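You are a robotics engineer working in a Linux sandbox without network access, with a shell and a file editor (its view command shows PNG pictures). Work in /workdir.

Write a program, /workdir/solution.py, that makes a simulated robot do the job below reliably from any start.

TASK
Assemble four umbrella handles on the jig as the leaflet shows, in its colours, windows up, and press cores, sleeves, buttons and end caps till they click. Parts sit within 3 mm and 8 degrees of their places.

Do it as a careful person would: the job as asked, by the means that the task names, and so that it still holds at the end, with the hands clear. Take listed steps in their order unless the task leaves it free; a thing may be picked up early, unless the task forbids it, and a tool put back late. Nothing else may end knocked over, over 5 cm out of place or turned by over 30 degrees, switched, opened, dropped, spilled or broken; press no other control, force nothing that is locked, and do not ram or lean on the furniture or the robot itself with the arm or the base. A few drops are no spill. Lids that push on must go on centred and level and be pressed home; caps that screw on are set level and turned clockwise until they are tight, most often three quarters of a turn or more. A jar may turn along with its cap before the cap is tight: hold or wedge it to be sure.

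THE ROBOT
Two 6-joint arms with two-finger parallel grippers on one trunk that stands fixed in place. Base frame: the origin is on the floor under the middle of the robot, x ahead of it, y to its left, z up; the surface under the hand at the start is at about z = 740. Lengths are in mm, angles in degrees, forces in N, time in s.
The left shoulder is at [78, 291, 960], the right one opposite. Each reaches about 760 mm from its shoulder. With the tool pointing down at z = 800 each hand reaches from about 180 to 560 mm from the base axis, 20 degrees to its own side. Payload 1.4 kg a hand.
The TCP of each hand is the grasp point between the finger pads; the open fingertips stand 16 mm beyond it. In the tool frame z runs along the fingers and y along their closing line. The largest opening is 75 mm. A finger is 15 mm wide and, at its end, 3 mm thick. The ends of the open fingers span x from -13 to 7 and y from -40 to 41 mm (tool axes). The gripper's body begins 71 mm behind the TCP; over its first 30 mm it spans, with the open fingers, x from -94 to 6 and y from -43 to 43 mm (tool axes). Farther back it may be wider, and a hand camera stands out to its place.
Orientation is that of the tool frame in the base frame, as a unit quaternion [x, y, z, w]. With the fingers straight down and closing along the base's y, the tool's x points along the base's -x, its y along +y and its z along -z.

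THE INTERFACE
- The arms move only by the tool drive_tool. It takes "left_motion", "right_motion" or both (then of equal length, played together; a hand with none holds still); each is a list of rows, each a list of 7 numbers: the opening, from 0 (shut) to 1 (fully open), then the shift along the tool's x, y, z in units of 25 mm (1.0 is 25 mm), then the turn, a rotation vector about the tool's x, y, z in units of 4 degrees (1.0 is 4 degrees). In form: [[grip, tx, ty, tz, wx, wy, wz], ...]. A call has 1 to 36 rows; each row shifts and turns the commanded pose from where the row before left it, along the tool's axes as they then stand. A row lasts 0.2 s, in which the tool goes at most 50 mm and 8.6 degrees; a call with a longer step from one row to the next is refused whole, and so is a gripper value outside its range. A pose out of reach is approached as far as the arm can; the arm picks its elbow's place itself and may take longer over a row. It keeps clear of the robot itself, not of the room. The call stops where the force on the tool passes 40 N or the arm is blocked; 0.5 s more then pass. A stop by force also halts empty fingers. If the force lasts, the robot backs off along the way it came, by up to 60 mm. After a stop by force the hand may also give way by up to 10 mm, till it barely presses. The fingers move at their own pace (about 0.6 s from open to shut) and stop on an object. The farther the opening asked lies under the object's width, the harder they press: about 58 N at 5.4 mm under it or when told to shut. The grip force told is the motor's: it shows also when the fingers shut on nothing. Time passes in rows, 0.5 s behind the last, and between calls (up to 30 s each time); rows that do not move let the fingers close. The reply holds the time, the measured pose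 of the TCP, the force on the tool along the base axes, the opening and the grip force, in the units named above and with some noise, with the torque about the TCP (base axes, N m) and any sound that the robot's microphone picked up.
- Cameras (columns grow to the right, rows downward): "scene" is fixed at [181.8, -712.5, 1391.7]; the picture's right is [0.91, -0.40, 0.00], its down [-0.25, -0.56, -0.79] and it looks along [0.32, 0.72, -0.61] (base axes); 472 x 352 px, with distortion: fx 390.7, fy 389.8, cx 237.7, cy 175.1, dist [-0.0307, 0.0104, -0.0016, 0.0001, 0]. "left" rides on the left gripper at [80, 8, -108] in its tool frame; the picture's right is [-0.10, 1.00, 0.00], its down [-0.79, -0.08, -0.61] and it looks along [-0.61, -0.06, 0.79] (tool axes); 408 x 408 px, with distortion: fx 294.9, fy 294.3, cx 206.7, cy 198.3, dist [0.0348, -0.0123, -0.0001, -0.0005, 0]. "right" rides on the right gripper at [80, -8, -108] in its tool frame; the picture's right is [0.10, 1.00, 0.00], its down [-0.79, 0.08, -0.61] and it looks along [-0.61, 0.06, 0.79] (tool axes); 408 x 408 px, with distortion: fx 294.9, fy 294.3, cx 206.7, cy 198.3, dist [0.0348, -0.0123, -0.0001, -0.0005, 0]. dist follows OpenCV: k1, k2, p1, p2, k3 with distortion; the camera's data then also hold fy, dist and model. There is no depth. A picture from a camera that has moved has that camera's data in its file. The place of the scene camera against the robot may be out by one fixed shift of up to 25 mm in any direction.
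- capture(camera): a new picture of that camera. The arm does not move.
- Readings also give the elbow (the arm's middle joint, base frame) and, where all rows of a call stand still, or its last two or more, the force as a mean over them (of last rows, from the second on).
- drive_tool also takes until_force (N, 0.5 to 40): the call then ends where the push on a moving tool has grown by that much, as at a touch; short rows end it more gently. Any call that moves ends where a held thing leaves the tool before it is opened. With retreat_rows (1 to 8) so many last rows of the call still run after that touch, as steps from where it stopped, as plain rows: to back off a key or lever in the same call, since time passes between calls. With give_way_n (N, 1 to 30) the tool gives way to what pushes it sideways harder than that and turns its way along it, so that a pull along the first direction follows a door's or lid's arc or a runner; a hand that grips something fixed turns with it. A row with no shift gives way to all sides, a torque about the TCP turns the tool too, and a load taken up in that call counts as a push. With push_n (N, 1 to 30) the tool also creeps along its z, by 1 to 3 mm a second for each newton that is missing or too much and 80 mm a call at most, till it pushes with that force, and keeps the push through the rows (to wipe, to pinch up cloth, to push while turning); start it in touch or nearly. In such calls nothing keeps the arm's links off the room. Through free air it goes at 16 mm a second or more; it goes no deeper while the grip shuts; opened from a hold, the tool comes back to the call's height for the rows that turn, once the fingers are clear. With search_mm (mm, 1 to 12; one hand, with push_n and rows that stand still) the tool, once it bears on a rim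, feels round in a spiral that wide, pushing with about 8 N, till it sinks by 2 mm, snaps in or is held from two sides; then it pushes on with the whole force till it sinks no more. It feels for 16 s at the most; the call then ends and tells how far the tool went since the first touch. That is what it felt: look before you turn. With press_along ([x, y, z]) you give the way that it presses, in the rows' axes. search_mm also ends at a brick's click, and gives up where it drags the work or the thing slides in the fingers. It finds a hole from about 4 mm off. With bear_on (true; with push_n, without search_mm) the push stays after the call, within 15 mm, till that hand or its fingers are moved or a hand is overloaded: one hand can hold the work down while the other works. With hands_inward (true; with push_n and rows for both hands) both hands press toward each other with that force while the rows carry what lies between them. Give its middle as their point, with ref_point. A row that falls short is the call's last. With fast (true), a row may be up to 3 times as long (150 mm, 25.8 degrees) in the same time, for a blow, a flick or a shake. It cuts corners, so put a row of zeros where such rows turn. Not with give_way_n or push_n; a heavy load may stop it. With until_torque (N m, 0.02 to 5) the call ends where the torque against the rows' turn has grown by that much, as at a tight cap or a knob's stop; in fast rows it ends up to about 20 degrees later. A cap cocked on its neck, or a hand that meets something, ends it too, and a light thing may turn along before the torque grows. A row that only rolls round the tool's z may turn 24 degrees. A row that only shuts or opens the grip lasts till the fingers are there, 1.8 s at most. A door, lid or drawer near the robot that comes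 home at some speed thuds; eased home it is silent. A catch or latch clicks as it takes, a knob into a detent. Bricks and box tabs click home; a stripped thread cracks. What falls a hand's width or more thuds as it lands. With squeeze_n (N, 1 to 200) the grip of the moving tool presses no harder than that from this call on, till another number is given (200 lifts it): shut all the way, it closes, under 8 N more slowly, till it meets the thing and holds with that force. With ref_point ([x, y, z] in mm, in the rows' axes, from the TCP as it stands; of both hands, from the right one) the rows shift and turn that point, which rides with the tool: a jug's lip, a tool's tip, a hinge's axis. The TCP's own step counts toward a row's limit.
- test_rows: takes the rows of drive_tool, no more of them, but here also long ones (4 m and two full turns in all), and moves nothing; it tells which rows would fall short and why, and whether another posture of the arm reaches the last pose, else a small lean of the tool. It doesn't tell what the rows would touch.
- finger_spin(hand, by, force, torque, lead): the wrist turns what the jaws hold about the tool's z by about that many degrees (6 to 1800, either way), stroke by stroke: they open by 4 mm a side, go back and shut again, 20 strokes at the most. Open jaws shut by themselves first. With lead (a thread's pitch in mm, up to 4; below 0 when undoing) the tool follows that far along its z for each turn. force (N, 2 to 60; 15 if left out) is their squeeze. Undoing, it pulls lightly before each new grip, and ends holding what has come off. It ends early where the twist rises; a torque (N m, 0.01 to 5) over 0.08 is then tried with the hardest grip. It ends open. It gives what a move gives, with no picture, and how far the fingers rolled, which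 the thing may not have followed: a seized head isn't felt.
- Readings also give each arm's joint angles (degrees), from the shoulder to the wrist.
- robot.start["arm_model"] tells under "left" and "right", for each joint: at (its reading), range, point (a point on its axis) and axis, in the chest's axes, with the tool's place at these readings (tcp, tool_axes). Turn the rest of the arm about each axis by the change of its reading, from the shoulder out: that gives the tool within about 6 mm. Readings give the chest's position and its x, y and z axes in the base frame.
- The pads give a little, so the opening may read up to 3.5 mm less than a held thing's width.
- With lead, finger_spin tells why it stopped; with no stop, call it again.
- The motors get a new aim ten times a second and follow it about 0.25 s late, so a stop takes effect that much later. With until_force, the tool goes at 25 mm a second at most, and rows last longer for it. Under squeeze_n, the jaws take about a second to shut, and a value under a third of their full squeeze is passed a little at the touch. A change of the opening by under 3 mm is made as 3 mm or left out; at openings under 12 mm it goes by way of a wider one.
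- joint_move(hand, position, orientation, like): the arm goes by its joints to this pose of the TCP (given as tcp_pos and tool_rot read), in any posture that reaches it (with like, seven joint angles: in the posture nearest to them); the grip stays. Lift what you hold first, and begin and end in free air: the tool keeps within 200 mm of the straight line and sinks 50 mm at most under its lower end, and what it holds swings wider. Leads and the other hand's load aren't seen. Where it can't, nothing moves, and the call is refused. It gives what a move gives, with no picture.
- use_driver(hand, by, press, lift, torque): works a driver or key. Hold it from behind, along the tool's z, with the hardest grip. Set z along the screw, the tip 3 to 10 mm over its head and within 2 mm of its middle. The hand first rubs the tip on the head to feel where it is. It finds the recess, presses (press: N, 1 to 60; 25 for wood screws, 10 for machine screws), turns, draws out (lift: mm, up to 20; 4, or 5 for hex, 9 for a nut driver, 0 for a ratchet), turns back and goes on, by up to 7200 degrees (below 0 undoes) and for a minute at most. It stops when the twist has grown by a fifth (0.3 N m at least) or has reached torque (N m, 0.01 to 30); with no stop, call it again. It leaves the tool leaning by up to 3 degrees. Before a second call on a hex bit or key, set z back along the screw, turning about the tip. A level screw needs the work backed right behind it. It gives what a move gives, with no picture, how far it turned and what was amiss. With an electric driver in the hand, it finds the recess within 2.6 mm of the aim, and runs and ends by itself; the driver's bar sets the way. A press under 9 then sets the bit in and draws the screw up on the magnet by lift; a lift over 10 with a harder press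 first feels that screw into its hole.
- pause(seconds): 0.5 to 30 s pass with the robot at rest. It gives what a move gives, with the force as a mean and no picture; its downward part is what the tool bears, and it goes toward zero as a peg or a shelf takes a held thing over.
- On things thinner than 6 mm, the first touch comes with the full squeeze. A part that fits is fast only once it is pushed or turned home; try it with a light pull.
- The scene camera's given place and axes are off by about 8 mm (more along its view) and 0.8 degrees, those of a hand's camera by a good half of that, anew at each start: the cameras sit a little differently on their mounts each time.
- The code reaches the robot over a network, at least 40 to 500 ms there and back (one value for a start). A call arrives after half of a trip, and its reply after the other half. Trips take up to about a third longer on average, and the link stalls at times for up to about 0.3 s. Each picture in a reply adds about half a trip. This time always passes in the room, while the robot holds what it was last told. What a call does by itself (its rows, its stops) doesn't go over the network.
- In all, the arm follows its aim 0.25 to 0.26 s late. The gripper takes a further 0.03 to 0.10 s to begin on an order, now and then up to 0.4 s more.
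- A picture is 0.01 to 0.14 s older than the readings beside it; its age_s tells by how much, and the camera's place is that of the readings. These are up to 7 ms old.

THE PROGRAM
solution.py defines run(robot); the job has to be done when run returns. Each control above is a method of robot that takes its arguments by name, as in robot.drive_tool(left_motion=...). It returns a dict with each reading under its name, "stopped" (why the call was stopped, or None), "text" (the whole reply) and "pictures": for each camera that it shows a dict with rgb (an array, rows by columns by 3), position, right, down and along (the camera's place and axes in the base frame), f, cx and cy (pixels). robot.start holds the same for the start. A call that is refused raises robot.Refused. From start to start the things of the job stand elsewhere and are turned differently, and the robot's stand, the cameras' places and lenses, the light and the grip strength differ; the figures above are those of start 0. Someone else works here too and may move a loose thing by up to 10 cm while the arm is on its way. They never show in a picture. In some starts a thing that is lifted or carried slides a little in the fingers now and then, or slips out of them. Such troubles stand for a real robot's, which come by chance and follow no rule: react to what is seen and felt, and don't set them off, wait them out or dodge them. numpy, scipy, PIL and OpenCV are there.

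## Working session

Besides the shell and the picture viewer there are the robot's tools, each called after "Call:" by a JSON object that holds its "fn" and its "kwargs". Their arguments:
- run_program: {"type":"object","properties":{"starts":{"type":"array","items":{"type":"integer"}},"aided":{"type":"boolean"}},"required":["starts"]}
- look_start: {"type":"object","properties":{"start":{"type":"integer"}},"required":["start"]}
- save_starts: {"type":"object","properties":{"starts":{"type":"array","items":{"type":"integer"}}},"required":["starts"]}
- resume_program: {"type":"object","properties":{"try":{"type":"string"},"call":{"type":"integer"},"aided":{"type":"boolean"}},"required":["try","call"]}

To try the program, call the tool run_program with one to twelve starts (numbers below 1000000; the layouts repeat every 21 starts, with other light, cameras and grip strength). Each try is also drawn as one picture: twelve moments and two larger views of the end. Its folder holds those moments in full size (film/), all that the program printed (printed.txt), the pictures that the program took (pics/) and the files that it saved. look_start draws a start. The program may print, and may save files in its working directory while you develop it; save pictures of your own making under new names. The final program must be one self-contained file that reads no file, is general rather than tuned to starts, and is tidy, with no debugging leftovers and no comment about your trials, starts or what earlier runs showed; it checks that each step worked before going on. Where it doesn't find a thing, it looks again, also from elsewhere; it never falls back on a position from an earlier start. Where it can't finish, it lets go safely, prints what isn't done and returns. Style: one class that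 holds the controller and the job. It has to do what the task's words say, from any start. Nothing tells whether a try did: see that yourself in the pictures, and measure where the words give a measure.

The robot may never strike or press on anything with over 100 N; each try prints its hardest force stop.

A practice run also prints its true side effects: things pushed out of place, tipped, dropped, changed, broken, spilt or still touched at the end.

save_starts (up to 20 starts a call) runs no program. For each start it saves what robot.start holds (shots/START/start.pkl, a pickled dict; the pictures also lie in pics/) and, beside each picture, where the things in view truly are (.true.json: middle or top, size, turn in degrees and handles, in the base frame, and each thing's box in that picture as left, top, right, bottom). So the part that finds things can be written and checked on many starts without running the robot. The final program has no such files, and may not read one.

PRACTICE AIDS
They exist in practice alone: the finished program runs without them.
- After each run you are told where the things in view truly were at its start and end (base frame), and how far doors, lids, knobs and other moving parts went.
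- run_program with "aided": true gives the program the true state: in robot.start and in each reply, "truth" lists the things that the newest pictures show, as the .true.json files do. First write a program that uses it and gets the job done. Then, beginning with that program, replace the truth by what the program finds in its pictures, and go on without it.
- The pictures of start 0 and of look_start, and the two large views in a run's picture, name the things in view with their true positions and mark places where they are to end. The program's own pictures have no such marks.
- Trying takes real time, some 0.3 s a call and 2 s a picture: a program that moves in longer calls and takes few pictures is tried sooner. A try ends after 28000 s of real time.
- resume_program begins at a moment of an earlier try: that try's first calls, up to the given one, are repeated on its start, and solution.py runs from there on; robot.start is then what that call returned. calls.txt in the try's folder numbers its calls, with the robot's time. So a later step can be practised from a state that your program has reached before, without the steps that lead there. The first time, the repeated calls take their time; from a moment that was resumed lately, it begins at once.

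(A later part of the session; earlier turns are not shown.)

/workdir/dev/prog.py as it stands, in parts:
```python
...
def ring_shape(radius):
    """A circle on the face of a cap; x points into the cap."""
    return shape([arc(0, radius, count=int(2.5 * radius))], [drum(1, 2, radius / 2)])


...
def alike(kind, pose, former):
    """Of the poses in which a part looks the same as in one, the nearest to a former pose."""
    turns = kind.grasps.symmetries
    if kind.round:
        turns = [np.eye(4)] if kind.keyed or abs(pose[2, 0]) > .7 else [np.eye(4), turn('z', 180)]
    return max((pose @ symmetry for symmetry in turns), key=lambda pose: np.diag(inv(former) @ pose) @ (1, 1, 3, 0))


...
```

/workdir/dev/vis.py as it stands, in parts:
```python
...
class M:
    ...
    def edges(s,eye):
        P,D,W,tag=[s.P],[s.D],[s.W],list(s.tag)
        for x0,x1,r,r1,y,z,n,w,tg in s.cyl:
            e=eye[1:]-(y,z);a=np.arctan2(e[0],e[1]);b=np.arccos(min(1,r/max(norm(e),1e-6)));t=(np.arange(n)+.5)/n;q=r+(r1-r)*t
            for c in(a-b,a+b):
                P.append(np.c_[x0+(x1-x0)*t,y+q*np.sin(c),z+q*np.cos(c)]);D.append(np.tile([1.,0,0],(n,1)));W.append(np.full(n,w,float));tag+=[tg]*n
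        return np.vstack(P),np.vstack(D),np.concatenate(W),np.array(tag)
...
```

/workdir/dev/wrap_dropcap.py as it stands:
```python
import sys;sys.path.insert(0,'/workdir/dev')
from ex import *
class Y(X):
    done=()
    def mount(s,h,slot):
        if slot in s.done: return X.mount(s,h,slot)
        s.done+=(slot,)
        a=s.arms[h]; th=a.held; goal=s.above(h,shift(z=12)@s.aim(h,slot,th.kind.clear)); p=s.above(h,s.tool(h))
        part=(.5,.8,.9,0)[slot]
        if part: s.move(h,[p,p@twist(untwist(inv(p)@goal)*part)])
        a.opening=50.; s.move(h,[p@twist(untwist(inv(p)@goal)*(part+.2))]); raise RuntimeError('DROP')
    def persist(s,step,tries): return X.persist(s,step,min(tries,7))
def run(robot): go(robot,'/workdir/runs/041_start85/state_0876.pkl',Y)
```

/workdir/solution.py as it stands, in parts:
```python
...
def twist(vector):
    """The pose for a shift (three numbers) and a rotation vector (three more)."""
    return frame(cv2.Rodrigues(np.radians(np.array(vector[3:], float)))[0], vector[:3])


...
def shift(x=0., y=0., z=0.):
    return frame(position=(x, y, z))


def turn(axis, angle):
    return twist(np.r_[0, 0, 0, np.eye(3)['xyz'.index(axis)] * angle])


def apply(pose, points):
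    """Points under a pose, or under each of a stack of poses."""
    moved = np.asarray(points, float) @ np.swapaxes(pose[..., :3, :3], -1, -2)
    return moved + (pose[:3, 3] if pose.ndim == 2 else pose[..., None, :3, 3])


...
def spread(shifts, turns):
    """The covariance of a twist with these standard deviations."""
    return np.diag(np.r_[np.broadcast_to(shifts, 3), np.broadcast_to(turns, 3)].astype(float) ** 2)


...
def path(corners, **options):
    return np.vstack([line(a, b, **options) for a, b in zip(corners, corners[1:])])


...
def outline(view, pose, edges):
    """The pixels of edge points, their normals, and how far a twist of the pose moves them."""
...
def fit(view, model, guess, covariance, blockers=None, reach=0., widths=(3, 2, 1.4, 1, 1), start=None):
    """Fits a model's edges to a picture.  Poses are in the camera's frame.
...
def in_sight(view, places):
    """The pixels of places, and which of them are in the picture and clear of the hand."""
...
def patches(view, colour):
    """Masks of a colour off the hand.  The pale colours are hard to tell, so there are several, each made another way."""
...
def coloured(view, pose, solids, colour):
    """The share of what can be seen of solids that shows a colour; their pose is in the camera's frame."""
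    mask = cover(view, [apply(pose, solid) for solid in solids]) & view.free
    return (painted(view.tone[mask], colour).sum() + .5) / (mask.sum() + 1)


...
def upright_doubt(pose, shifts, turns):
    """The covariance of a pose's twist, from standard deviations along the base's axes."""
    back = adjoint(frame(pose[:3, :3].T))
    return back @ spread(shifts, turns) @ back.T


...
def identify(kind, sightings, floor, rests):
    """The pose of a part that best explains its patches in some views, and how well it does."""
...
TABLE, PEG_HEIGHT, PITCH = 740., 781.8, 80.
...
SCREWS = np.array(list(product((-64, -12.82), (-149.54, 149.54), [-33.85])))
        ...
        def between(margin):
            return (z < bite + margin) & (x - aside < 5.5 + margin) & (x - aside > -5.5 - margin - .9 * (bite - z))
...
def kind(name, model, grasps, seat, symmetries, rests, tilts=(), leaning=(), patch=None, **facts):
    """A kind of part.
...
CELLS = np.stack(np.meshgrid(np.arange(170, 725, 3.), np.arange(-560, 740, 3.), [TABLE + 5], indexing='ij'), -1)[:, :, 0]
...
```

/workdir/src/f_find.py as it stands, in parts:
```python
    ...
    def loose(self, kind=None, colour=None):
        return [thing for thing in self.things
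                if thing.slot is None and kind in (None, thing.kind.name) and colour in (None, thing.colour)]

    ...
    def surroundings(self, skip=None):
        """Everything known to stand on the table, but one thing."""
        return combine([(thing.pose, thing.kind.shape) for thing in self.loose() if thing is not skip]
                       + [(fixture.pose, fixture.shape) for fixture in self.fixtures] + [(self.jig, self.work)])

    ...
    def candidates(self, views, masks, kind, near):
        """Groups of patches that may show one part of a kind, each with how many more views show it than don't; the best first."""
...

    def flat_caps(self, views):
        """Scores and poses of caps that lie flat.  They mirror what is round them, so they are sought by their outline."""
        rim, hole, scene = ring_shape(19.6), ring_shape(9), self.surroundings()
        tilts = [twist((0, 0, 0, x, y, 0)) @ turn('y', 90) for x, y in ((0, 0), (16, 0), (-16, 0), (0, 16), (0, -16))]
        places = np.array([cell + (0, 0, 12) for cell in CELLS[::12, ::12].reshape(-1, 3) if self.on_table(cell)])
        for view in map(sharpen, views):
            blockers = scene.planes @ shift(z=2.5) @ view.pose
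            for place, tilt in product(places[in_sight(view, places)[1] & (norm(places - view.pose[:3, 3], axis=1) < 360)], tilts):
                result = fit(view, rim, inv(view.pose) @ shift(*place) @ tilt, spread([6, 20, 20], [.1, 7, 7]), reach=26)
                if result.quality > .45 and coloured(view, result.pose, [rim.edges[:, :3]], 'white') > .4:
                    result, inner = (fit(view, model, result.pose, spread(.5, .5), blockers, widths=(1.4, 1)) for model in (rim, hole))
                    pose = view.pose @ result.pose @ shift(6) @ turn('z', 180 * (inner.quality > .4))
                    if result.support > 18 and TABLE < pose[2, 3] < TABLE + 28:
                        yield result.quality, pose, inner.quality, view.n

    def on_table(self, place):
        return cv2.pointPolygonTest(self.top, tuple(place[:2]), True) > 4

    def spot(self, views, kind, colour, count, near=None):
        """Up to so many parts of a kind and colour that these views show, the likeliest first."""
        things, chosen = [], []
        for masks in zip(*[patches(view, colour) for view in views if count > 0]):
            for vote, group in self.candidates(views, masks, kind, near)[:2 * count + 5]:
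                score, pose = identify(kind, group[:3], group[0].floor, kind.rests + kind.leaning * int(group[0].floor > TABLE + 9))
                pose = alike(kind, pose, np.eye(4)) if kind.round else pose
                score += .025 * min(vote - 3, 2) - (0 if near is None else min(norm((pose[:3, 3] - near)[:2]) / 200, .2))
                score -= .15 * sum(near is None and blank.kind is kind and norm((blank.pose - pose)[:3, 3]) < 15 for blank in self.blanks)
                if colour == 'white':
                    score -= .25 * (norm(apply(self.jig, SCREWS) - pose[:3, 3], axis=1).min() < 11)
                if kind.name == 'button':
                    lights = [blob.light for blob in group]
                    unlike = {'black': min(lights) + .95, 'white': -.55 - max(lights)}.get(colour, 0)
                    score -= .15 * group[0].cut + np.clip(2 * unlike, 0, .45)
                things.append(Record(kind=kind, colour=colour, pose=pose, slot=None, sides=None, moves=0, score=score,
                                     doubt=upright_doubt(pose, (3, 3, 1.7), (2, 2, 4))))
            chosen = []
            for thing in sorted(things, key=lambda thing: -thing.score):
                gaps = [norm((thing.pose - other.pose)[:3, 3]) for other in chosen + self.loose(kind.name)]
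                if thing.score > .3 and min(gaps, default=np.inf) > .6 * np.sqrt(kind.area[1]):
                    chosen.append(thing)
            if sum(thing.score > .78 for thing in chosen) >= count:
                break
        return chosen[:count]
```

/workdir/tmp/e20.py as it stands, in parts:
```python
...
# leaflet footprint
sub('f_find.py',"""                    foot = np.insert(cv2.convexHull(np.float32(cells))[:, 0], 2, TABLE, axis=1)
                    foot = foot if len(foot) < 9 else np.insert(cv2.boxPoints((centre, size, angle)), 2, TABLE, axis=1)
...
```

```bash
cd /workdir && cat src/g_plan.py
```

```text
    # ------------------------------------------------------------------------------ choosing grasps

    def seat(self, kind, slot, back=0.):
        return self.jig @ shift(y=PEGS[slot]) @ shift(*(kind.seat - back * kind.way))

    def raised(self, hand, poses, *heights):
        """Tool poses on the way up from poses: between the fingers, away from the jig's wall, and leaning as the reach asks."""
        x, y, z = np.moveaxis(apply(inv(self.jig) @ shift(-8), poses[..., :3, 3]), -1, 0)
        side, closing, back = np.sign(x) * ((np.abs(x) < 55) & (np.abs(y) < 180) & (z < -5)), poses[..., :3, 1], -poses[..., :3, 2]
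        ways = np.multiply.outer(side, (.2, 0, 0)) + (0, 0, 1)
        ways -= closing * (closing * ways).sum(-1, keepdims=True)
        hinges = np.cross(unit((poses - base_of(hand))[..., :3, 3] * (1, 1, 0)), (0, 0, 1))

        def lifted(height, lean):
            result = poses.copy()
            result[..., :3, :3] = Rotation.from_rotvec(hinges * lean * height / 800).as_matrix() @ poses[..., :3, :3]
            result[..., :3, 3] += height * ways / np.maximum(ways[..., 2:], .4)
            return result

        rooms = np.array([self.angles(hand, lifted(55, lean))[1] for lean in range(4)])
        straight = (rooms.max(0) < -1) | (side * back[..., 0] > .2)
        ways, leans = np.where(straight[..., None], back, ways), np.argmax(np.minimum(rooms, 8), 0) * ~straight
        return [lifted(height, leans[..., None]) for height in heights]

    def crowding(self, hand, poses, openings, scene):
        """The cost of how near to other things the hand comes at poses and on its way down to them."""
        skins, worst = hand_points(np.broadcast_to(openings, len(poses))), np.full(len(poses), 9.)
        for stage in self.raised(hand, poses, 0, 11, 24, 37, 50):
            free = worst >= -2
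            if free.any():
                points = skins[free] @ np.swapaxes(stage[free, :3, :3], 1, 2) + stage[free, None, :3, 3]
                gaps = distance(points, scene) - np.minimum(.05 * (16 - SKIN[:, 2]), 5)
                worst[free] = np.minimum(worst[free], gaps.min(1))
        return np.where(worst < -2, np.inf, .3 * np.maximum(0, 3.5 - worst) ** 2 + 6 * np.maximum(0, -worst))

    def awkwardness(self, hand, poses):
        """The cost of tool poses for an arm: near its limits, the trunk or the room's wall, or leaning sideways."""
        low = headroom(poses) < TABLE
        costs, possible = np.full(low.shape, np.inf), ~low & (poses[..., 2, 2] < -.4) & (np.abs(poses[..., 2, 1]) < .62)
        poses = poses[possible]
        backed = [self.angles(hand, pose)[1] for pose in (poses, shift(z=45) @ poses, poses @ shift(z=-50))]
        room = np.minimum(backed[0], np.maximum(backed[1] + 4, backed[2] + 2))
        camera, body = poses @ (80, 0, -108, 1), poses @ (-38, 0, -53, 1)
        gaps = [norm(np.maximum(centre[:, [0, 2]] - TRUNK_EDGE, 0), axis=1) - radius for centre, radius in ((camera, 29), (body, 77))]
        wrist = (poses @ (-44, 0, -240, 1))[:, :2]
        forearm = wrist + 135 * unit(wrist - base_of(hand)[:2, 3])
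        gaps += [self.jig[1, 3] + TABLE_SIDE + 8 - y for y in (forearm[:, 1], camera[:, 1] + 45, body[:, 1] + 75)]
        gap = np.min(gaps + [norm(camera[:, :2] - base_of(hand)[:2, 3], axis=1) - 100], axis=0)
        cost = (np.maximum(14 - room, 0) / 8) ** 2 + (np.maximum(30 - gap, 0) / 10) ** 2 + (poses[:, 2, 1] / .33) ** 2
        costs[possible] = np.where((room < 1) | (gap < 8), np.inf, cost)
        return costs

    def distrust(self, poses):
        """The cost of tool poses that are like those of grasps which came to nothing."""
        return sum(8 * np.exp(-(((poses - failure)[:, :3] / (.4, .4, .4, 15)) ** 2).sum((1, 2))) for failure in self.failures)

    def blindness(self, hand, poses, place):
        """The cost of tool poses from which the jig's wall hides a place."""
        wall = self.work.planes[:1] @ inv(self.jig) @ shift(*place)
        return 2 * hidden((poses @ self.arms[hand].camera)[:, :3, 3] - place, wall, 0)

    def weakness(self, hand, kind, poses):
        """The cost of tool poses in which the wrist could hardly press a part home."""
        axes = self.axes(kind)
        return np.array([max(0, 31 - self.strongest(hand, joints, axes, .3) @ axes[0]) / 2 for joints in self.angles(hand, poses)[0]])

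    def plan(self, thing, grasps, targets, extra=0.):
        """The cheapest of some grasps that takes a thing to one of the target poses, or None."""
        scene, best, limit = self.surroundings(thing), None, 60.
        for hand, symmetry in product(HANDS, grasps.symmetries[:thing.sides]):
            start = thing.pose @ symmetry
            poses = start @ grasps.poses
            costs = grasps.costs + self.awkwardness(hand, poses) + self.distrust(poses) + self.blindness(hand, poses, start[:3, 3])
            if grasps is self.kinds['cap'].fitting:
                costs += self.weakness(hand, thing.kind, targets[0] @ grasps.poses)
            for batch in np.array_split(np.argsort(costs), len(costs) // 200 + 1):
                batch = batch[costs[batch] + np.min(extra) < limit]
                if not len(batch):
                    break
                crowding = np.array([self.crowding(hand, poses[batch], grasps.widths[batch] + play, scene) + (14 - play) / 5
                                     for play in (14, 8)])
                for cost, narrow, number in sorted(zip(costs[batch] + crowding.min(0), crowding.argmin(0), batch)):
                    if cost + np.min(extra) >= limit:
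                        break
                    ends, width = targets @ grasps.poses[number], grasps.widths[number]
                    totals = cost + self.awkwardness(hand, ends) + extra
                    rows = np.argsort(totals)[:3]
                    if totals[rows[0]] < limit:
                        total = (totals[rows] + self.crowding(hand, shift(z=4) @ ends[rows], width + 8, scene)).min()
                        if total < limit:
                            limit, best = total - .1, Record(cost=total, hand=hand, symmetry=symmetry, start=start, width=width,
                                                             grasp=grasps.poses[number], opening=width + 14 - 6 * narrow)
        return best

    def in_the_way(self, place, margin=0.):
        """Whether a place is where the handles will be, or behind them."""
        x, y, _ = apply(inv(self.jig), place)
        return -122 - margin < x < 140 and abs(y) < 160 + margin

    def shortlist(self, thing, places, rest, grasps, goals, extra):
        """The best poses for a part that lies so at one of some places, with the cost of taking it on to a goal."""
        poses = np.array([shift(*place[:2], TABLE) @ turn('z', yaw) @ rest for place in places for yaw in range(-180, 180, 15)])
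        onward, luck = np.full(len(poses), 30.), self.chance.uniform(0, 2, len(poses))
        for hand in HANDS:
            costs, tools, widths = np.full(len(poses), 30.), poses.copy(), np.zeros(len(poses))
            for symmetry in grasps.symmetries[:thing.sides or 4]:
                holds = rest @ symmetry @ grasps.poses
                usable = np.flatnonzero((holds[:, 2, 2] < -.62) & (np.abs(holds[:, 2, 1]) < .4) & (headroom(holds) > 1.5))
                ends = (self.awkwardness(hand, goals[:, None] @ grasps.poses[usable]) + extra[:, None]).min(0)
                for cost, number in sorted(zip(grasps.costs[usable] + ends, usable))[:6]:
                    if cost < costs.min() + 3:
                        starts = poses @ symmetry @ grasps.poses[number]
                        totals = cost + self.awkwardness(hand, starts)
                        better = totals < costs
                        costs[better], tools[better], widths[better] = totals[better], starts[better], grasps.widths[number]
            best = np.argsort(costs + luck)[:200]
            crowding = self.crowding(hand, tools[best], widths[best] + 14, self.surroundings(thing))
            onward[best] = np.minimum(onward[best], costs[best] + np.clip(crowding - crowding.min(initial=6), 0, 8))
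        best = np.argsort(onward + luck)[:150]
        return poses[best], onward[best]

    def stopovers(self, thing, slot):
        """Poses on the bare table for a thing, and the cost of going on from each: upright ones, then ones as it lies now.

        A round part that has rolled is turned back by steps, and a button that lies upside down is put on its side first.
        """
        kind, scene = thing.kind, self.surroundings(thing)
        room = 3 * cv2.distanceTransform(np.pad(self.bare, 1), cv2.DIST_L2, 3)[1:-1, 1:-1]
        need = 26 + .45 * np.sqrt(kind.area[1])
        ring = need * np.vstack([arc(0, radius, count=12)[:, [1, 2, 0]] for radius in (.3, .65, 1)])
        places = [place for place in CELLS[:150:9, ::9][room[:150:9, ::9] > .7 * need]
                  if place[1] < self.jig[1, 3] + TABLE_SIDE - 170 and not self.in_the_way(place, need - 15)
                  and distance(place + ring, scene).min() > 4]
        if not places:
            raise RuntimeError('there is no room on the table')
        poses, onward = self.shortlist(thing, places, kind.rests[0], kind.fitting, self.seat(kind, slot, kind.short)[None], np.zeros(1))
        targets = np.vstack([poses @ inv(kind.rests[0]) @ tilt for tilt in kind.tilts])
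        extra = np.concatenate([onward] + [onward + 3] * (len(kind.tilts) - 1))
        rest = grounded(kind.shape, frame(thing.pose[:3, :3]))
        upright = max((rest @ symmetry)[2, 2] for symmetry in kind.grasps.symmetries[:thing.sides])
        if kind.keyed and upright < .8:
            roll = np.degrees(np.arctan2(rest[2, 1], rest[2, 2]))
            return (poses @ turn('x', roll - 38 * np.sign(roll)), onward), None
        if kind.keyed or upright > .95:
            return (targets, extra), (poses @ turn('x', 180 * (rest[2, 2] < 0)), onward)
        if upright < -.9:
            side, tipped = (grounded(kind.shape, turn('x', angle)) for angle in (90, 110))
            targets, extra = self.shortlist(thing, places, side, kind.grasps, targets[::5], extra[::5])
            targets = targets @ inv(side) @ tipped
        poses, onward = self.shortlist(thing, places, rest, kind.grasps, targets[::5], extra[::5])
        return (np.vstack([targets, poses]), np.r_[extra, onward + 5]), (poses, onward + 5)

    def plan_stopover(self, thing, slot):
        """The best way to put a thing down elsewhere: a plan or None, with its targets and their costs."""
        square, rough = self.stopovers(thing, slot)
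        options = [(self.plan(thing, thing.kind.grasps, *square), *square)]
        if not thing.kind.round and not (options[0][0] and options[0][0].cost < rough[1].min() + 9):
            turns = frame(thing.pose[:3, :3].T) @ LEANS @ twist(np.r_[0, 0, 0, self.chance.uniform(-3, 3, 3)])
            grasps = grasp_set(rough_grasps(thing.kind.shape, turns), [np.eye(4)])
            options.append((self.plan(thing, grasps, *rough), *rough))
        return min(options, key=lambda option: option[0].cost if option[0] else np.inf)
```

```bash
cd /workdir && cat > tmp/e60.py <<'EOF'
import sys; sys.path.insert(0,'tmp'); from ed1 import *
between('f_find.py',"    def flat_caps(self, views):","    def on_table(",'''    def flat_caps(self, views):
        """Scores and poses of caps that lie flat.  They mirror what is round them, so they are sought by their outline."""
        rim, hole, scene, finds = ring_shape(19.6), ring_shape(9), self.surroundings(), []
        tilts = [twist((0, 0, 0, x, y, 0)) @ turn('y', 90) for x, y in ((0, 0), (16, 0), (-16, 0), (0, 16), (0, -16))]
        places = np.array([cell + (0, 0, 12) for cell in CELLS[::12, ::12].reshape(-1, 3) if self.on_table(cell)])
        for view in map(sharpen, views):
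            blockers = scene.planes @ shift(z=2.5) @ view.pose
            for place, tilt in product(places[in_sight(view, places)[1] & (norm(places - view.pose[:3, 3], axis=1) < 360)], tilts):
                result = fit(view, rim, inv(view.pose) @ shift(*place) @ tilt, spread([6, 20, 20], [.1, 7, 7]), reach=26)
                if result.quality > .45 and coloured(view, result.pose, [rim.edges[:, :3]], 'white') > .4:
                    result, inner = (fit(view, model, result.pose, spread(.5, .5), blockers, widths=(1.4, 1)) for model in (rim, hole))
                    pose = view.pose @ result.pose @ shift(6)
                    if result.quality > .66 and result.support > 18 and TABLE < pose[2, 3] < TABLE + 28:
                        finds.append((result.quality, pose, inner.quality > .4))
        for score, pose, _ in finds:
            open_up = any(hollow and norm((other - pose)[:3, 3]) < 15 for _, other, hollow in finds)
            yield score, pose @ turn('z', 180 * open_up)

''')
between('f_find.py',"    def spot(self, views",None,'''    def rate(self, kind, colour, vote, group):
        """How surely a group of patches shows a part of a kind and colour, and the part's pose."""
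        score, pose = identify(kind, group[:3], group[0].floor, kind.rests + kind.leaning * int(group[0].floor > TABLE + 9))
        if colour == 'white':
            score -= .25 * (norm(apply(self.jig, SCREWS) - pose[:3, 3], axis=1).min() < 11)
        if kind.name == 'button':
            lights = [blob.light for blob in group]
            unlike = {'black': min(lights) + .95, 'white': -.55 - max(lights)}.get(colour, 0)
            score -= .15 * group[0].cut + np.clip(2 * unlike, 0, .45)
        return score + .025 * min(vote - 3, 2), alike(kind, pose, np.eye(4)) if kind.round else pose

    def spot(self, views, kind, colour, count, near=None):
        """Up to so many parts of a kind and colour that these views show, the likeliest first."""
        def record(score, pose):
            if near is None:
                score -= .15 * sum(blank.kind is kind and norm((blank.pose - pose)[:3, 3]) < 15 for blank in self.blanks)
            else:
                score -= min(norm((pose[:3, 3] - near)[:2]) / 200, .2)
            return Record(kind=kind, colour=colour, pose=pose, slot=None, sides=None, moves=0, score=score,
                          doubt=upright_doubt(pose, (3, 3, 1.7), (2, 2, 4)))

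        if count < 1:
            return []
        things, chosen = [record(*find) for find in self.flat_caps(views)] if kind.upset else [], []
        for masks in zip(*[patches(view, colour) for view in views]):
            for vote, group in self.candidates(views, masks, kind, near)[:2 * count + 5]:
                things.append(record(*self.rate(kind, colour, vote, group)))
            chosen = []
            for thing in sorted(things, key=lambda thing: -thing.score):
                gaps = [norm((thing.pose - other.pose)[:3, 3]) for other in chosen + self.loose(kind.name)]
                if thing.score > .3 and min(gaps, default=np.inf) > .6 * np.sqrt(kind.area[1]):
                    chosen.append(thing)
            if sum(thing.score > .78 for thing in chosen) >= count:
                break
        return chosen[:count]
''')
EOF
python tmp/e60.py && tail -5 src/f_find.py && head -3 src/g_plan.py && python build.py && cp dev/wrap_dropcap.py solution.py && cat src/h_handle.py
```

```text
                if thing.score > .3 and min(gaps, default=np.inf) > .6 * np.sqrt(kind.area[1]):
                    chosen.append(thing)
            if sum(thing.score > .78 for thing in chosen) >= count:
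                break
        return chosen[:count]

    # ------------------------------------------------------------------------------ choosing grasps


    # ------------------------------------------------------------------------------ taking and putting down

    def blockers(self, view, skip=None):
        """The planes of the held part and of the loose things near the camera, in its frame."""
        arm, planes = self.arms[view.hand], [np.zeros((0, 20, 4))]
        for thing in self.loose():
            pose = inv(arm.camera) @ arm.grip if thing is arm.held else inv(view.pose) @ thing.pose
            if thing is not skip and norm(pose[:3, 3]) < 260:
                planes.append(thing.kind.shape.planes @ inv(pose))
        return np.vstack(planes)

    def glance(self, hand):
        """A new picture, placed by the jig if that is in it."""
        view = self.look(hand)
        self.sight_jig(view, self.blockers(view))
        return view

    def locate(self, thing, view):
        """Corrects a thing's pose by a view, unless it is hidden or half sunk in a handle; tells whether the view agrees with it."""
        guess, doubt = inv(view.pose) @ thing.pose, thing.doubt + spread(.7, .3)
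        blockers = self.surroundings(thing).planes @ shift(z=2.5) @ view.pose
        seen, unhidden = (len(visible(view, guess, thing.kind.shape, planes)[0]) for planes in (blockers, None))
        if seen < max(12, .55 * unhidden) or in_handle(thing):
            return True
        reach = min(30, 2.5 * np.sqrt(np.trace(doubt[:3, :3])) * view.lens['f'] / guess[2, 3])
        result = measure(sharpen(view, *thing.kind.contrast), thing.kind, thing.pose, doubt, blockers=blockers, reach=reach)
        if result.quality > .25:
            thing.pose, thing.doubt = result.place, result.doubt
        return result.quality > .25

    def feel_floor(self, thing, view):
        """Lowers the open fingers till they stand beside a flat part, which tells its height better than a picture."""
        self.move(view.hand, [shift(z=-13) @ self.tool(view.hand)], FEELING)
        rise = self.lowest(view.hand, self.tool(view.hand)) + thing.kind.rests[0][2, 3] - thing.pose[2, 3]
        sight = (thing.pose - view.pose)[:3, 3]
        if -5.5 < rise < 4:
            thing.pose = shift(*sight * rise / sight[2]) @ thing.pose
        return rise

    def note_grip(self, hand, thing, grasp):
        """Works out how a part sits in the fingers that have just shut on it and squared it."""
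        arm = self.arms[hand]
        grip = inv(self.tool(hand)) @ thing.pose
        if thing.kind.round:
            axis = grip[:3, 0]
            correction = np.cross(axis, unit(axis * (1, 0, 1)))
            turns = np.diag([.7, 1., .7]) ** 2
        else:
            correction = np.cross(grip[:3, :3] @ grasp[:3, 1], (0, 1, 0))
            turns = np.diag([.8, 1.5, .8]) ** 2
        grip[:3, :3] = cv2.Rodrigues(correction)[0] @ grip[:3, :3]
        grip[1, 3] = inv(grasp)[1, 3]
        doubt, back = spread([1.2, .35, 1.2], 0), adjoint(frame(grip[:3, :3].T))
        doubt[3:, 3:] = turns
        arm.held, arm.grip, arm.grip_quality = thing, grip, .8
        arm.first_grip, arm.grip_doubt = grip, back @ doubt @ back.T

    def check_grip(self, view):
        """Corrects where the held part sits in the fingers."""
        arm = self.arms[view.hand]
        if arm.gap < 4:
            raise RuntimeError('the %s has slipped out of the fingers' % arm.held.kind.name)
        kind, guess = arm.held.kind, inv(arm.camera) @ arm.first_grip
        sharp = sharpen(view, *kind.contrast)
        result = fit(sharp, kind.shape, guess, arm.grip_doubt, widths=(2.5, 2, 1.4, 1, 1), start=inv(arm.camera) @ arm.grip)
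        if result.quality < .8 * arm.grip_quality:
            result = self.check_slide(arm, sharp, result)
        arm.grip, arm.grip_quality = arm.camera @ result.pose, (arm.grip_quality + result.quality) / 2
        if kind.keyed and arm.grip[2, 0] < .63:
            self.check_roll(arm, sharp)

    @staticmethod
    def check_slide(arm, view, result):
        """The fit of a held part as slid in the fingers, if that is clearly better than a given one.

        Neither the distance nor the tilt of a small part shows in a picture, so it is only shifted across the line of sight.
        """
        kind, guess, back = arm.held.kind, inv(arm.camera) @ arm.first_grip, adjoint(frame(arm.grip[:3, :3].T))
        across = np.r_[np.cross(unit((arm.grip - arm.camera)[:3, 3]), (0, 3.5, 0)), 0, 0, 0]
        slack = spread([3.5, .7, 3.5], [2, 7, 2]) if kind.round else spread([.5, .1, .5], 1) + np.outer(across, across)
        slid = max((fit(view, kind.shape, guess, back @ slack @ back.T + arm.grip_doubt / 4, reach=16, widths=(4, 3, 2, 1.4, 1, 1),
                        start=guess @ turn('y', tilt)) for tilt in ((0, -8, 8) if kind.keyed else (0,))),
                   key=lambda option: option.support)
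        before, after = (coloured(view, option.pose, kind.patch, arm.held.colour) for option in (result, slid))
        boxes = [np.sort(project(view.lens, apply(option.pose, np.vstack(kind.shape.solids))), axis=0)[[0, -1]] for option in (result, slid)]
        better = slid.quality > result.quality + .12 and slid.support > result.support and after > before - .02
        if not better or np.abs(boxes[1] - boxes[0]).max() < 2:
            return result
        arm.first_grip, arm.grip_doubt = arm.camera @ slid.pose, arm.grip_doubt + spread(.5, .5) * kind.round
        return slid

    @staticmethod
    def check_roll(arm, view):
        """Corrects the roll of a held core or sleeve if its slot or window clearly shows elsewhere than it should."""
        rolls = np.arange(-54, 55, 3)
        scores = mark_scores(view, arm.held.kind.shape, inv(arm.camera) @ arm.grip, rolls)
        best = np.argmax(np.where(np.abs(rolls) < 10, 1.3 * scores + 4, scores))
        if scores[best] > 1.3 * scores[rolls == 0].max(initial=0) + 4:
            roll = turn('x', rolls[best])
            arm.grip, arm.first_grip, arm.held.pose = arm.grip @ roll, arm.first_grip @ roll, arm.held.pose @ roll

    def pick(self, thing, plan, exact):
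        """Takes a part; for an exact grasp the fingers have to find it as wide as it should be."""
        hand, arm, back = plan.hand, self.arms[plan.hand], adjoint(inv(plan.symmetry))
        thing.pose, thing.doubt = plan.start, back @ thing.doubt @ back.T
        self.failures.append(plan.start @ plan.grasp)
        self.make_room(hand)
        (near, above), wide = self.raised(hand, plan.start @ plan.grasp, 22, 55), min(75, plan.width + 30)
        arm.opening = wide if self.crowding(hand, near[None], wide, self.surroundings(thing))[0] < .5 else plan.opening
        self.travel(hand, above)
        for height, opening, pace in ((26, arm.opening, .4), (4, plan.opening, .2)):
            if not self.locate(thing, self.glance(hand)):
                raise RuntimeError('the %s is not where it was seen' % thing.kind.name)
            arm.opening = opening
            self.move(hand, self.raised(hand, thing.pose @ plan.grasp, height), pace)
        view = self.glance(hand)
        self.locate(thing, view)
        if exact and thing.kind.name == 'button':
            self.feel_floor(thing, view)
        hover = np.clip(underside(thing) + 3 - self.lowest(hand, thing.pose @ plan.grasp), 0, 4)
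        if self.settle(hand, *self.raised(hand, thing.pose @ plan.grasp, hover), (1.2, 1, .8, 2.5, 2.5, 2.5)) > 7:
            raise RuntimeError('the fingers do not get round the ' + thing.kind.name)
        if hover > .7:
            self.move(hand, self.raised(hand, self.tool(hand), -hover), FEELING)
        gap = self.set_fingers(hand, 0)
        if gap < 4 or exact and not -3.5 < gap - plan.width < 1.2:
            self.set_fingers(hand, plan.opening)
            raise RuntimeError('the fingers missed the ' + thing.kind.name)
        self.note_grip(hand, thing, plan.grasp)
        self.move(hand, [shift(z=7) @ self.tool(hand), *self.raised(hand, self.tool(hand), 35)], .3)
        self.check_grip(self.look(hand))
        self.failures.pop()

    def let_go(self, hand):
        """Opens the fingers a little and lifts them off the part."""
        arm = self.arms[hand]
        thing, arm.held = arm.held, None
        thing.pose = self.tool(hand) @ arm.grip
        self.drive({hand: [(self.neutral(hand), 1.)]})
        self.set_fingers(hand, arm.gap + 9)
        arm.opening += 8 * thing.kind.round
        self.move(hand, self.raised(hand, self.tool(hand), 30), .3)

    def put_down(self, hand, targets, extra):
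        """Puts the held part down at the best of some poses, or else where it came from."""
        arm = self.arms[hand]
        scene, poses = self.surroundings(arm.held), np.vstack([targets, [arm.held.pose]]) @ inv(arm.grip)
        costs = np.r_[self.awkwardness(hand, poses[:-1]) + extra, 50]
        best = np.argsort(costs)[:15]
        goal = poses[best[np.argmin(costs[best] + np.minimum(self.crowding(hand, shift(z=1) @ poses[best], arm.gap + 9, scene), 15))]]
        self.travel(hand, shift(z=20) @ goal)
        self.move(hand, [shift(z=6) @ goal], .2)
        self.settle(hand, shift(z=5) @ goal, (3, 3, 3, 3, 3, 4), tries=2)
        self.move(hand, [shift(z=-4) @ goal], FEELING)
        thing = arm.held
        self.let_go(hand)
        if not thing.kind.round:
            thing.pose = settled(thing)

    def drag_out(self, thing):
        """Sets the shut fingertips on a small part that lies too close behind the jig's wall, and drags it away from there."""
        place, scene = thing.pose[:3, 3] + (1, 0, thing.pose[2, 3] - underside(thing) - 4), self.surroundings(thing)
        poses = np.array([tips_on(lean, place) for lean in LEANS])
        costs = np.array([self.awkwardness(hand, poses) + self.crowding(hand, poses, 0, scene) for hand in HANDS])
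        if np.isinf(costs.min()):
            raise RuntimeError('no hand can get at the ' + thing.kind.name)
        hand, pose = HANDS[costs.min(1).argmin()], poses[costs.min(0).argmin()]
        self.make_room(hand)
        self.arms[hand].opening = 0.
        above, near = self.raised(hand, pose, 55, 10)
        self.travel(hand, above)
        self.glance(hand)
        self.move(hand, [near], .2)
        self.settle(hand, near, (1.5, 1.5, 1.5, 3, 3, 3), tries=3)
        self.move(hand, [pose, shift(z=-10) @ pose, tips_on(turn('y', -10) @ pose, place + (24, 0, -12))], FEELING)
        thing.pose, thing.score = shift(18) @ thing.pose, 0.
        self.move(hand, self.raised(hand, self.tool(hand), 20, 55), .3)

    # ------------------------------------------------------------------------------ fitting

    def sight(self, hand):
        """Measures the held part and the jig in one picture."""
        view = self.look(hand)
        self.check_grip(view)
        self.sight_jig(view, self.blockers(view))
        if abs(self.arms[hand].grip[1, 2]) > .62:
            raise RuntimeError('the %s has rolled in the fingers' % self.arms[hand].held.kind.name)

    def offset(self, hand, slot):
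        """How far the held part's nose is before its place at the seat, and how far to each side."""
        arm = self.arms[hand]
        kind = arm.held.kind
        nose = apply(inv(self.seat(kind, slot)) @ self.tool(hand) @ arm.grip, kind.way * kind.nose) - kind.way * kind.nose
        return -nose @ kind.way, nose[kind.way == 0]

    def aim(self, hand, slot, back, aside=(0, 0)):
        """The tool's pose that has the held part so far before its seat."""
        arm, place = self.arms[hand], np.zeros(3)
        place[arm.held.kind.way == 0] = aside
        return self.seat(arm.held.kind, slot, back) @ shift(*place) @ inv(arm.grip)

    def axes(self, kind):
        """The way a kind of part goes in, and the two directions across it."""
        return np.array([kind.way, *np.eye(3)[kind.way == 0]]) @ self.jig[:3, :3].T

    def slide(self, hand, slot, goal):
        """Moves the tool slowly toward a pose; gives how far before its seat the held part then is."""
        self.move(hand, [goal], FEELING)
        return self.offset(hand, slot)[0]

    def tap(self, hand, slot):
        """Moves the held part straight on till a little beyond where it meets its mate."""
        kind = self.arms[hand].held.kind
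        length = self.offset(hand, slot)[0] - kind.entry + 5
        return self.slide(hand, slot, shift(*self.axes(kind)[0] * length) @ self.tool(hand))

    def note_touch(self, hand, excess):
        """The held part touched so much sooner than expected, most likely because it is farther from the camera than it looks."""
        arm = self.arms[hand]
        sight, way = unit((arm.grip - arm.camera)[:3, 3]), self.axes(arm.held.kind)[0] @ self.tool(hand)[:3, :3]
        doubt = np.outer(sight, sight) + .27 * np.eye(3)
        arm.first_grip = arm.grip = shift(*np.clip(excess, -3, 3) * doubt @ way / (way @ doubt @ way + .09)) @ arm.grip
        arm.grip_doubt = spread(.15, .7)

    def enter(self, hand, slot, belief):
        """Feels the held part into its mate, each time where that is likeliest after the misses so far."""
        arm = self.arms[hand]
        kind = arm.held.kind

        def passes(aside):
            return 1 / (1 + (norm((ASIDES - aside[..., None, :]) / kind.play, axis=-1) / .9) ** 6)

        nose, rim, drift = shift(*kind.way * kind.nose), kind.entry, np.array([.6 * (kind.name == 'catch'), 0])
        for attempt in range(12):
            aside = ASIDES[np.argmax(passes(ASIDES) @ belief)]
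            self.move(hand, [self.aim(hand, slot, rim + 3, aside - drift)], .15)
            for _ in range(1 + (attempt == 0)):
                self.sight(hand)
                goal = self.aim(hand, slot, rim + 2, aside - drift)
                self.settle(hand, goal @ arm.grip @ nose, kind.tolerance, arm.grip @ nose, 4)
            if norm(self.offset(hand, slot)[1] - aside) > 10:
                break
            left = self.tap(hand, slot)
            touched = self.offset(hand, slot)[1]
            if kind.round:
                rim = np.clip(left, rim, kind.entry + 2.5)
            inside = max(kind.inside, rim - (1.9 if kind.name == 'button' else 3.2))
            if left > inside or kind.name == 'button':
                self.nudge(hand, self.axes(kind), 2.2, 1.3)
            if kind.round and inside < self.offset(hand, slot)[0] < rim - .8:
                self.nudge(hand, self.axes(kind), 4.5, 3)
            depth, place = self.offset(hand, slot)
            if depth < inside and (kind.round or norm(place) < 4.5):
                return aside
            drift = np.clip(drift + .35 * (touched - aside), -3, 3)
            belief *= np.prod(1 - .5 * passes(np.array([touched, place])), axis=0)
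            if kind.name == 'button':
                rim = np.clip(depth, rim, kind.entry + 2)
            if kind.name == 'catch' and attempt == 0:
                self.note_touch(hand, .8 * (left - kind.entry))
        raise RuntimeError('the %s does not go in' % kind.name)

    def advance(self, hand, slot, aside):
        """Slides the held part on as far as it goes, a sleeve riding high over the catch; tells whether it is at its seat."""
        kind, left, stalls = self.arms[hand].held.kind, self.offset(hand, slot)[0], 0
        while left > kind.short + 2.5 and stalls < (5 if left > kind.short + 4 else 1):
            place = aside + np.array([.8 * (0, 0, 1, -1, 0)[stalls], kind.lift * (1 + .6 * stalls) * (left > 4)])
            before, left = left, self.slide(hand, slot, self.aim(hand, slot, max(left - 8, kind.short - 2), place))
            if left > max(before - 2, kind.short + 2.5):
                self.nudge(hand, self.axes(kind), 2.5 + .5 * stalls, 1.5 + 1.5 * stalls)
                left = self.offset(hand, slot)[0]
            if left > max(before - 1.5, kind.short + 2.5):
                stalls += 1
                if kind.lift and left > 4:
                    left = min(left, self.slide(hand, slot, self.aim(hand, slot, left + 3, place + (0, 1))))
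        return left < kind.short + 6

    def press_harder(self, hand):
        """Takes a core or sleeve on its mate anew, with the fingers leaning more along it to spare the wrist, and presses again."""
        arm = self.arms[hand]
        kind, pose = arm.held.kind, self.tool(hand) @ arm.grip
        lean = np.degrees(np.arcsin(self.tool(hand)[:3, 2] @ pose[:3, 0]))
        pitches = np.arange(lean + 6, 57, 3)
        if kind.name == 'cap' or not len(pitches):
            return False
        pivot = self.tool(hand) @ inv(PAD)
        tools = np.array([pivot @ turn('y', lean - pitch) @ PAD for pitch in pitches])
        costs = self.awkwardness(hand, tools) + self.crowding(hand, tools, arm.gap + 12, self.surroundings(arm.held)) - pitches / 5
        if np.isinf(costs.min()):
            return False
        self.set_fingers(hand, arm.gap + 12)
        self.move(hand, [tools[np.argmin(costs)]], .2)
        self.settle(hand, tools[np.argmin(costs)], (1.5, 1, 1.5, 3, 3, 3), tries=3)
        self.set_fingers(hand, 0)
        arm.first_grip = arm.grip = inv(self.tool(hand)) @ pose
        arm.grip_quality = 0.
        return self.press(hand, self.axes(kind))

    def mount(self, hand, slot):
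        """Puts the held part in its place and sees that it is home."""
        thing = self.arms[hand].held
        kind, thing.clicks = thing.kind, self.clicks
        if np.isinf(self.awkwardness(hand, self.aim(hand, slot, kind.short)[None])[0]):
            raise RuntimeError('the %s sits askew in the fingers' % kind.name)
        self.travel(hand, shift(z=12) @ self.aim(hand, slot, kind.clear))
        self.sight(hand)
        if kind.round:
            self.move(hand, [self.aim(hand, slot, kind.clear)], .3)
        self.move(hand, [self.aim(hand, slot, kind.entry + 9, (-12 * (kind.name == 'button'), 0))], .25)
        self.sight(hand)
        belief = (1 + ((ASIDES - kind.aside) ** 2).sum(1) / 2) ** -2.5
        if kind.name == 'button':
            self.move(hand, [self.aim(hand, slot, kind.entry + 3, (-12, 0))], .2)
            self.note_touch(hand, self.tap(hand, slot) - kind.entry)
            self.slide(hand, slot, shift(z=4) @ self.tool(hand))
        for _ in range(3):
            aside = self.enter(hand, slot, belief)
            if kind.name == 'button' or self.advance(hand, slot, aside):
                if not kind.round:
                    self.let_go(hand)
                    self.secure(hand, thing, slot)
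                    return
                if self.clicks > thing.clicks or self.press(hand, self.axes(kind)) or self.press_harder(hand):
                    self.note_fitted(thing, slot)
                    self.let_go(hand)
                    return
        raise RuntimeError('the %s does not go home' % kind.name)

    def secure(self, hand, thing, slot):
        """Sees a catch or button home that was let go at its seat; tells whether it was there."""
        return (self.check_catch if thing.kind.name == 'catch' else self.press_button)(hand, thing, slot)

    def revisit(self, thing, slot):
        """Comes back to a catch or button that was last known at its seat; if it isn't there, it has fallen."""
        grasps = thing.kind.fitting
        poses = self.seat(thing.kind, slot, thing.kind.short) @ grasps.poses
        _, hand, number = min((cost, hand, number) for hand in HANDS for number, cost in enumerate(self.awkwardness(hand, poses) + grasps.costs))
        self.make_room(hand)
        self.arms[hand].opening = 40.
        self.travel(hand, shift(z=30) @ poses[number])
        if not self.secure(hand, thing, slot):
            thing.pose = fallen(thing.pose)

    def poke(self, hand, place):
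        """Shuts the fingers and sets their tips on a place from above; gives how far above it they come to rest."""
        self.set_fingers(hand, 0)
        pose = tips_on(self.tool(hand), place)
        self.move(hand, [shift(z=5) @ pose], .25)
        self.settle(hand, shift(z=4) @ pose, (1.5, 1, 2, 4, 4, 6), tries=3)
        self.move(hand, [shift(z=-7 - (self.tool(hand) - pose)[2, 3]) @ self.tool(hand)], FEELING)
        return (self.tool(hand) - pose)[2, 3]

    def square_up(self, hand, seat):
        """Pinches a button that has just been pressed, as that leaves it and its catch leaning in their play."""
        pitch = np.degrees(np.arcsin(self.tool(hand)[:3, 2] @ seat[:3, 0]))
        pose = seat @ pinch(turn('y', -pitch) @ DOWN, np.array([.5, 0, 0]))
        self.move(hand, [shift(z=5) @ self.tool(hand), shift(z=10) @ pose], .2)
        self.set_fingers(hand, 22)
        self.move(hand, [pose], .2)
        if self.settle(hand, pose, (1.2, .6, 1, 1.5, 3, 2), tries=3) < 3:
            self.set_fingers(hand, 0)
            self.nudge(hand, seat[:3, :3].T, 2, 0)
            self.drive({hand: [(self.neutral(hand), 1.)]})
            self.set_fingers(hand, 22)

    def press_button(self, hand, thing, slot):
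        """Presses a button in its window with the fingertips till it clicks; tells whether they found it there.

        One that won't click is taken out.  Its faces look alike, so only this shows that it lies upside down.
        """
        for across in (2, 3):
            if self.clicks == thing.clicks:
                self.glance(hand)
                there = self.poke(hand, apply(self.seat(thing.kind, slot), (0, 0, 5.5))) > -3.5
                if there:
                    self.nudge(hand, self.axes(thing.kind), 4, across)
                    self.press(hand, self.axes(thing.kind))
                if self.clicks > thing.clicks:
                    self.square_up(hand, self.seat(thing.kind, slot))
                self.move(hand, self.raised(hand, self.tool(hand), 30), .3)
                self.set_fingers(hand, 40)
                if not there:
                    return False
        if self.clicks > thing.clicks:
            self.note_fitted(thing, slot)
        else:
            thing.pose, thing.doubt, thing.sides = self.seat(thing.kind, slot) @ turn('x', 180), spread(1.5, 3), 2
            self.shift_aside(thing, slot)
        return True

    def check_catch(self, hand, thing, slot):
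        """Looks whether a catch is in its slot; taps it down if it stands too high, and takes it out if that doesn't help."""
        for _ in range(3):
            view, seat = self.look(hand), self.seat(thing.kind, slot)
            self.sight_jig(view, thing.kind.shape.planes @ inv(inv(view.pose) @ seat))
            sharp, core = sharpen(view, *thing.kind.contrast), self.work.planes @ inv(inv(view.pose) @ self.jig)
            result = max((fit(sharp, thing.kind.shape, inv(view.pose) @ self.seat(thing.kind, slot, height), spread([.5, .7, 1.5], 2), core)
                          for height in (0, 3, 6, 9, 12)), key=lambda result: result.quality)
            if coloured(view, result.pose, thing.kind.patch[-1:], 'beige') < .25:
                return False
            thing.pose, thing.doubt = view.pose @ result.pose, spread(1.5, 3)
            height = (inv(seat) @ thing.pose)[2, 3]
            if height < 2.5:
                self.note_fitted(thing, slot)
                return True
            self.poke(hand, apply(seat, (0, 0, height + 12)))
            for above, pace in ((10, FEELING), (42, .3)):
                self.move(hand, [tips_on(self.tool(hand), apply(seat, (0, 0, above)))], pace)
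            self.set_fingers(hand, 40)
        return self.shift_aside(thing, slot)

    def note_fitted(self, thing, slot):
        thing.slot, model = slot, plain(thing.kind.shape.solids) if thing.kind.name == 'catch' else thing.kind.shape
        self.work = combine([(np.eye(4), self.work), (shift(y=PEGS[slot]) @ shift(*thing.kind.seat), model)])
```

Call:
{"fn": "resume_program", "kwargs": {"try": "041_start85", "call": 876, "aided": true}}

```text
start 85: the program ran to its end; ended at 1991 s after 213 calls; force stops 0; side effects: none; picture: runs/045_start85/film.png
truly, at the start (base frame, mm): beige catch middle [588.0, -144.0, 753.0], turned 40.0 degrees; beige catch middle [533.0, -87.0, 753.0], turned 83.0 degrees; beige catch middle [398.0, -38.0, 753.0], turned -128.0 degrees; beige catch middle [402.0, 122.0, 753.0], turned -38.0 degrees; sprung core middle [360.0, -104.0, 767.0], turned -179.0 degrees; sprung core middle [361.0, -166.0, 767.0], turned -179.0 degrees; sprung core middle [362.0, -228.0, 767.0], turned -179.0 degrees; sprung core middle [363.0, -290.0, 767.0], turned -179.0 degrees; black grip sleeve middle [365.0, 267.0, 770.0], turned -178.0 degrees; blue grip sleeve middle [361.0, 391.0, 770.0], turned -178.0 degrees; pink grip sleeve middle [363.0, 329.0, 770.0], turned -178.0 degrees; teal grip sleeve middle [367.0, 205.0, 770.0], turned -178.0 degrees; red button middle [581.0, 18.0, 744.0], turned 13.0 degrees; white button middle [296.0, -248.0, 744.0], turned 32.0 degrees; yellow button middle [571.0, -297.0, 744.0], turned 143.0 degrees; end cap middle [520.0, 375.0, 770.0], turned -152.0 degrees
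truly, at the end (base frame, mm): beige catch middle [494.0, 161.0, 786.0], turned 0.0 degrees; black grip sleeve middle [468.0, 240.0, 782.0], turned 99.0 degrees; blue grip sleeve middle [468.0, 160.0, 782.0], turned 110.0 degrees; pink grip sleeve middle [468.0, 80.0, 782.0], turned 123.0 degrees; teal grip sleeve middle [468.0, 0.0, 782.0], turned 101.0 degrees; red button middle [494.0, 239.0, 803.0], turned 0.0 degrees; white button middle [494.0, 161.0, 803.0], turned 0.0 degrees; end cap middle [425.0, 240.0, 782.0], turned -96.0 degrees; end cap middle [434.0, 371.0, 747.0], turned -178.0 degrees; end cap middle [425.0, 160.0, 782.0], turned -90.0 degrees; end cap middle [427.0, 206.0, 753.0], turned -179.0 degrees; sleeve holder middle [367.0, 297.0, 747.0], turned -88.0 degrees; core holder middle [362.0, -197.0, 750.0], turned -89.0 degrees; cap holder middle [522.0, 405.0, 749.0], turned -95.0 degrees; ring holder middle [470.0, -190.0, 751.0], turned -90.0 degrees
```

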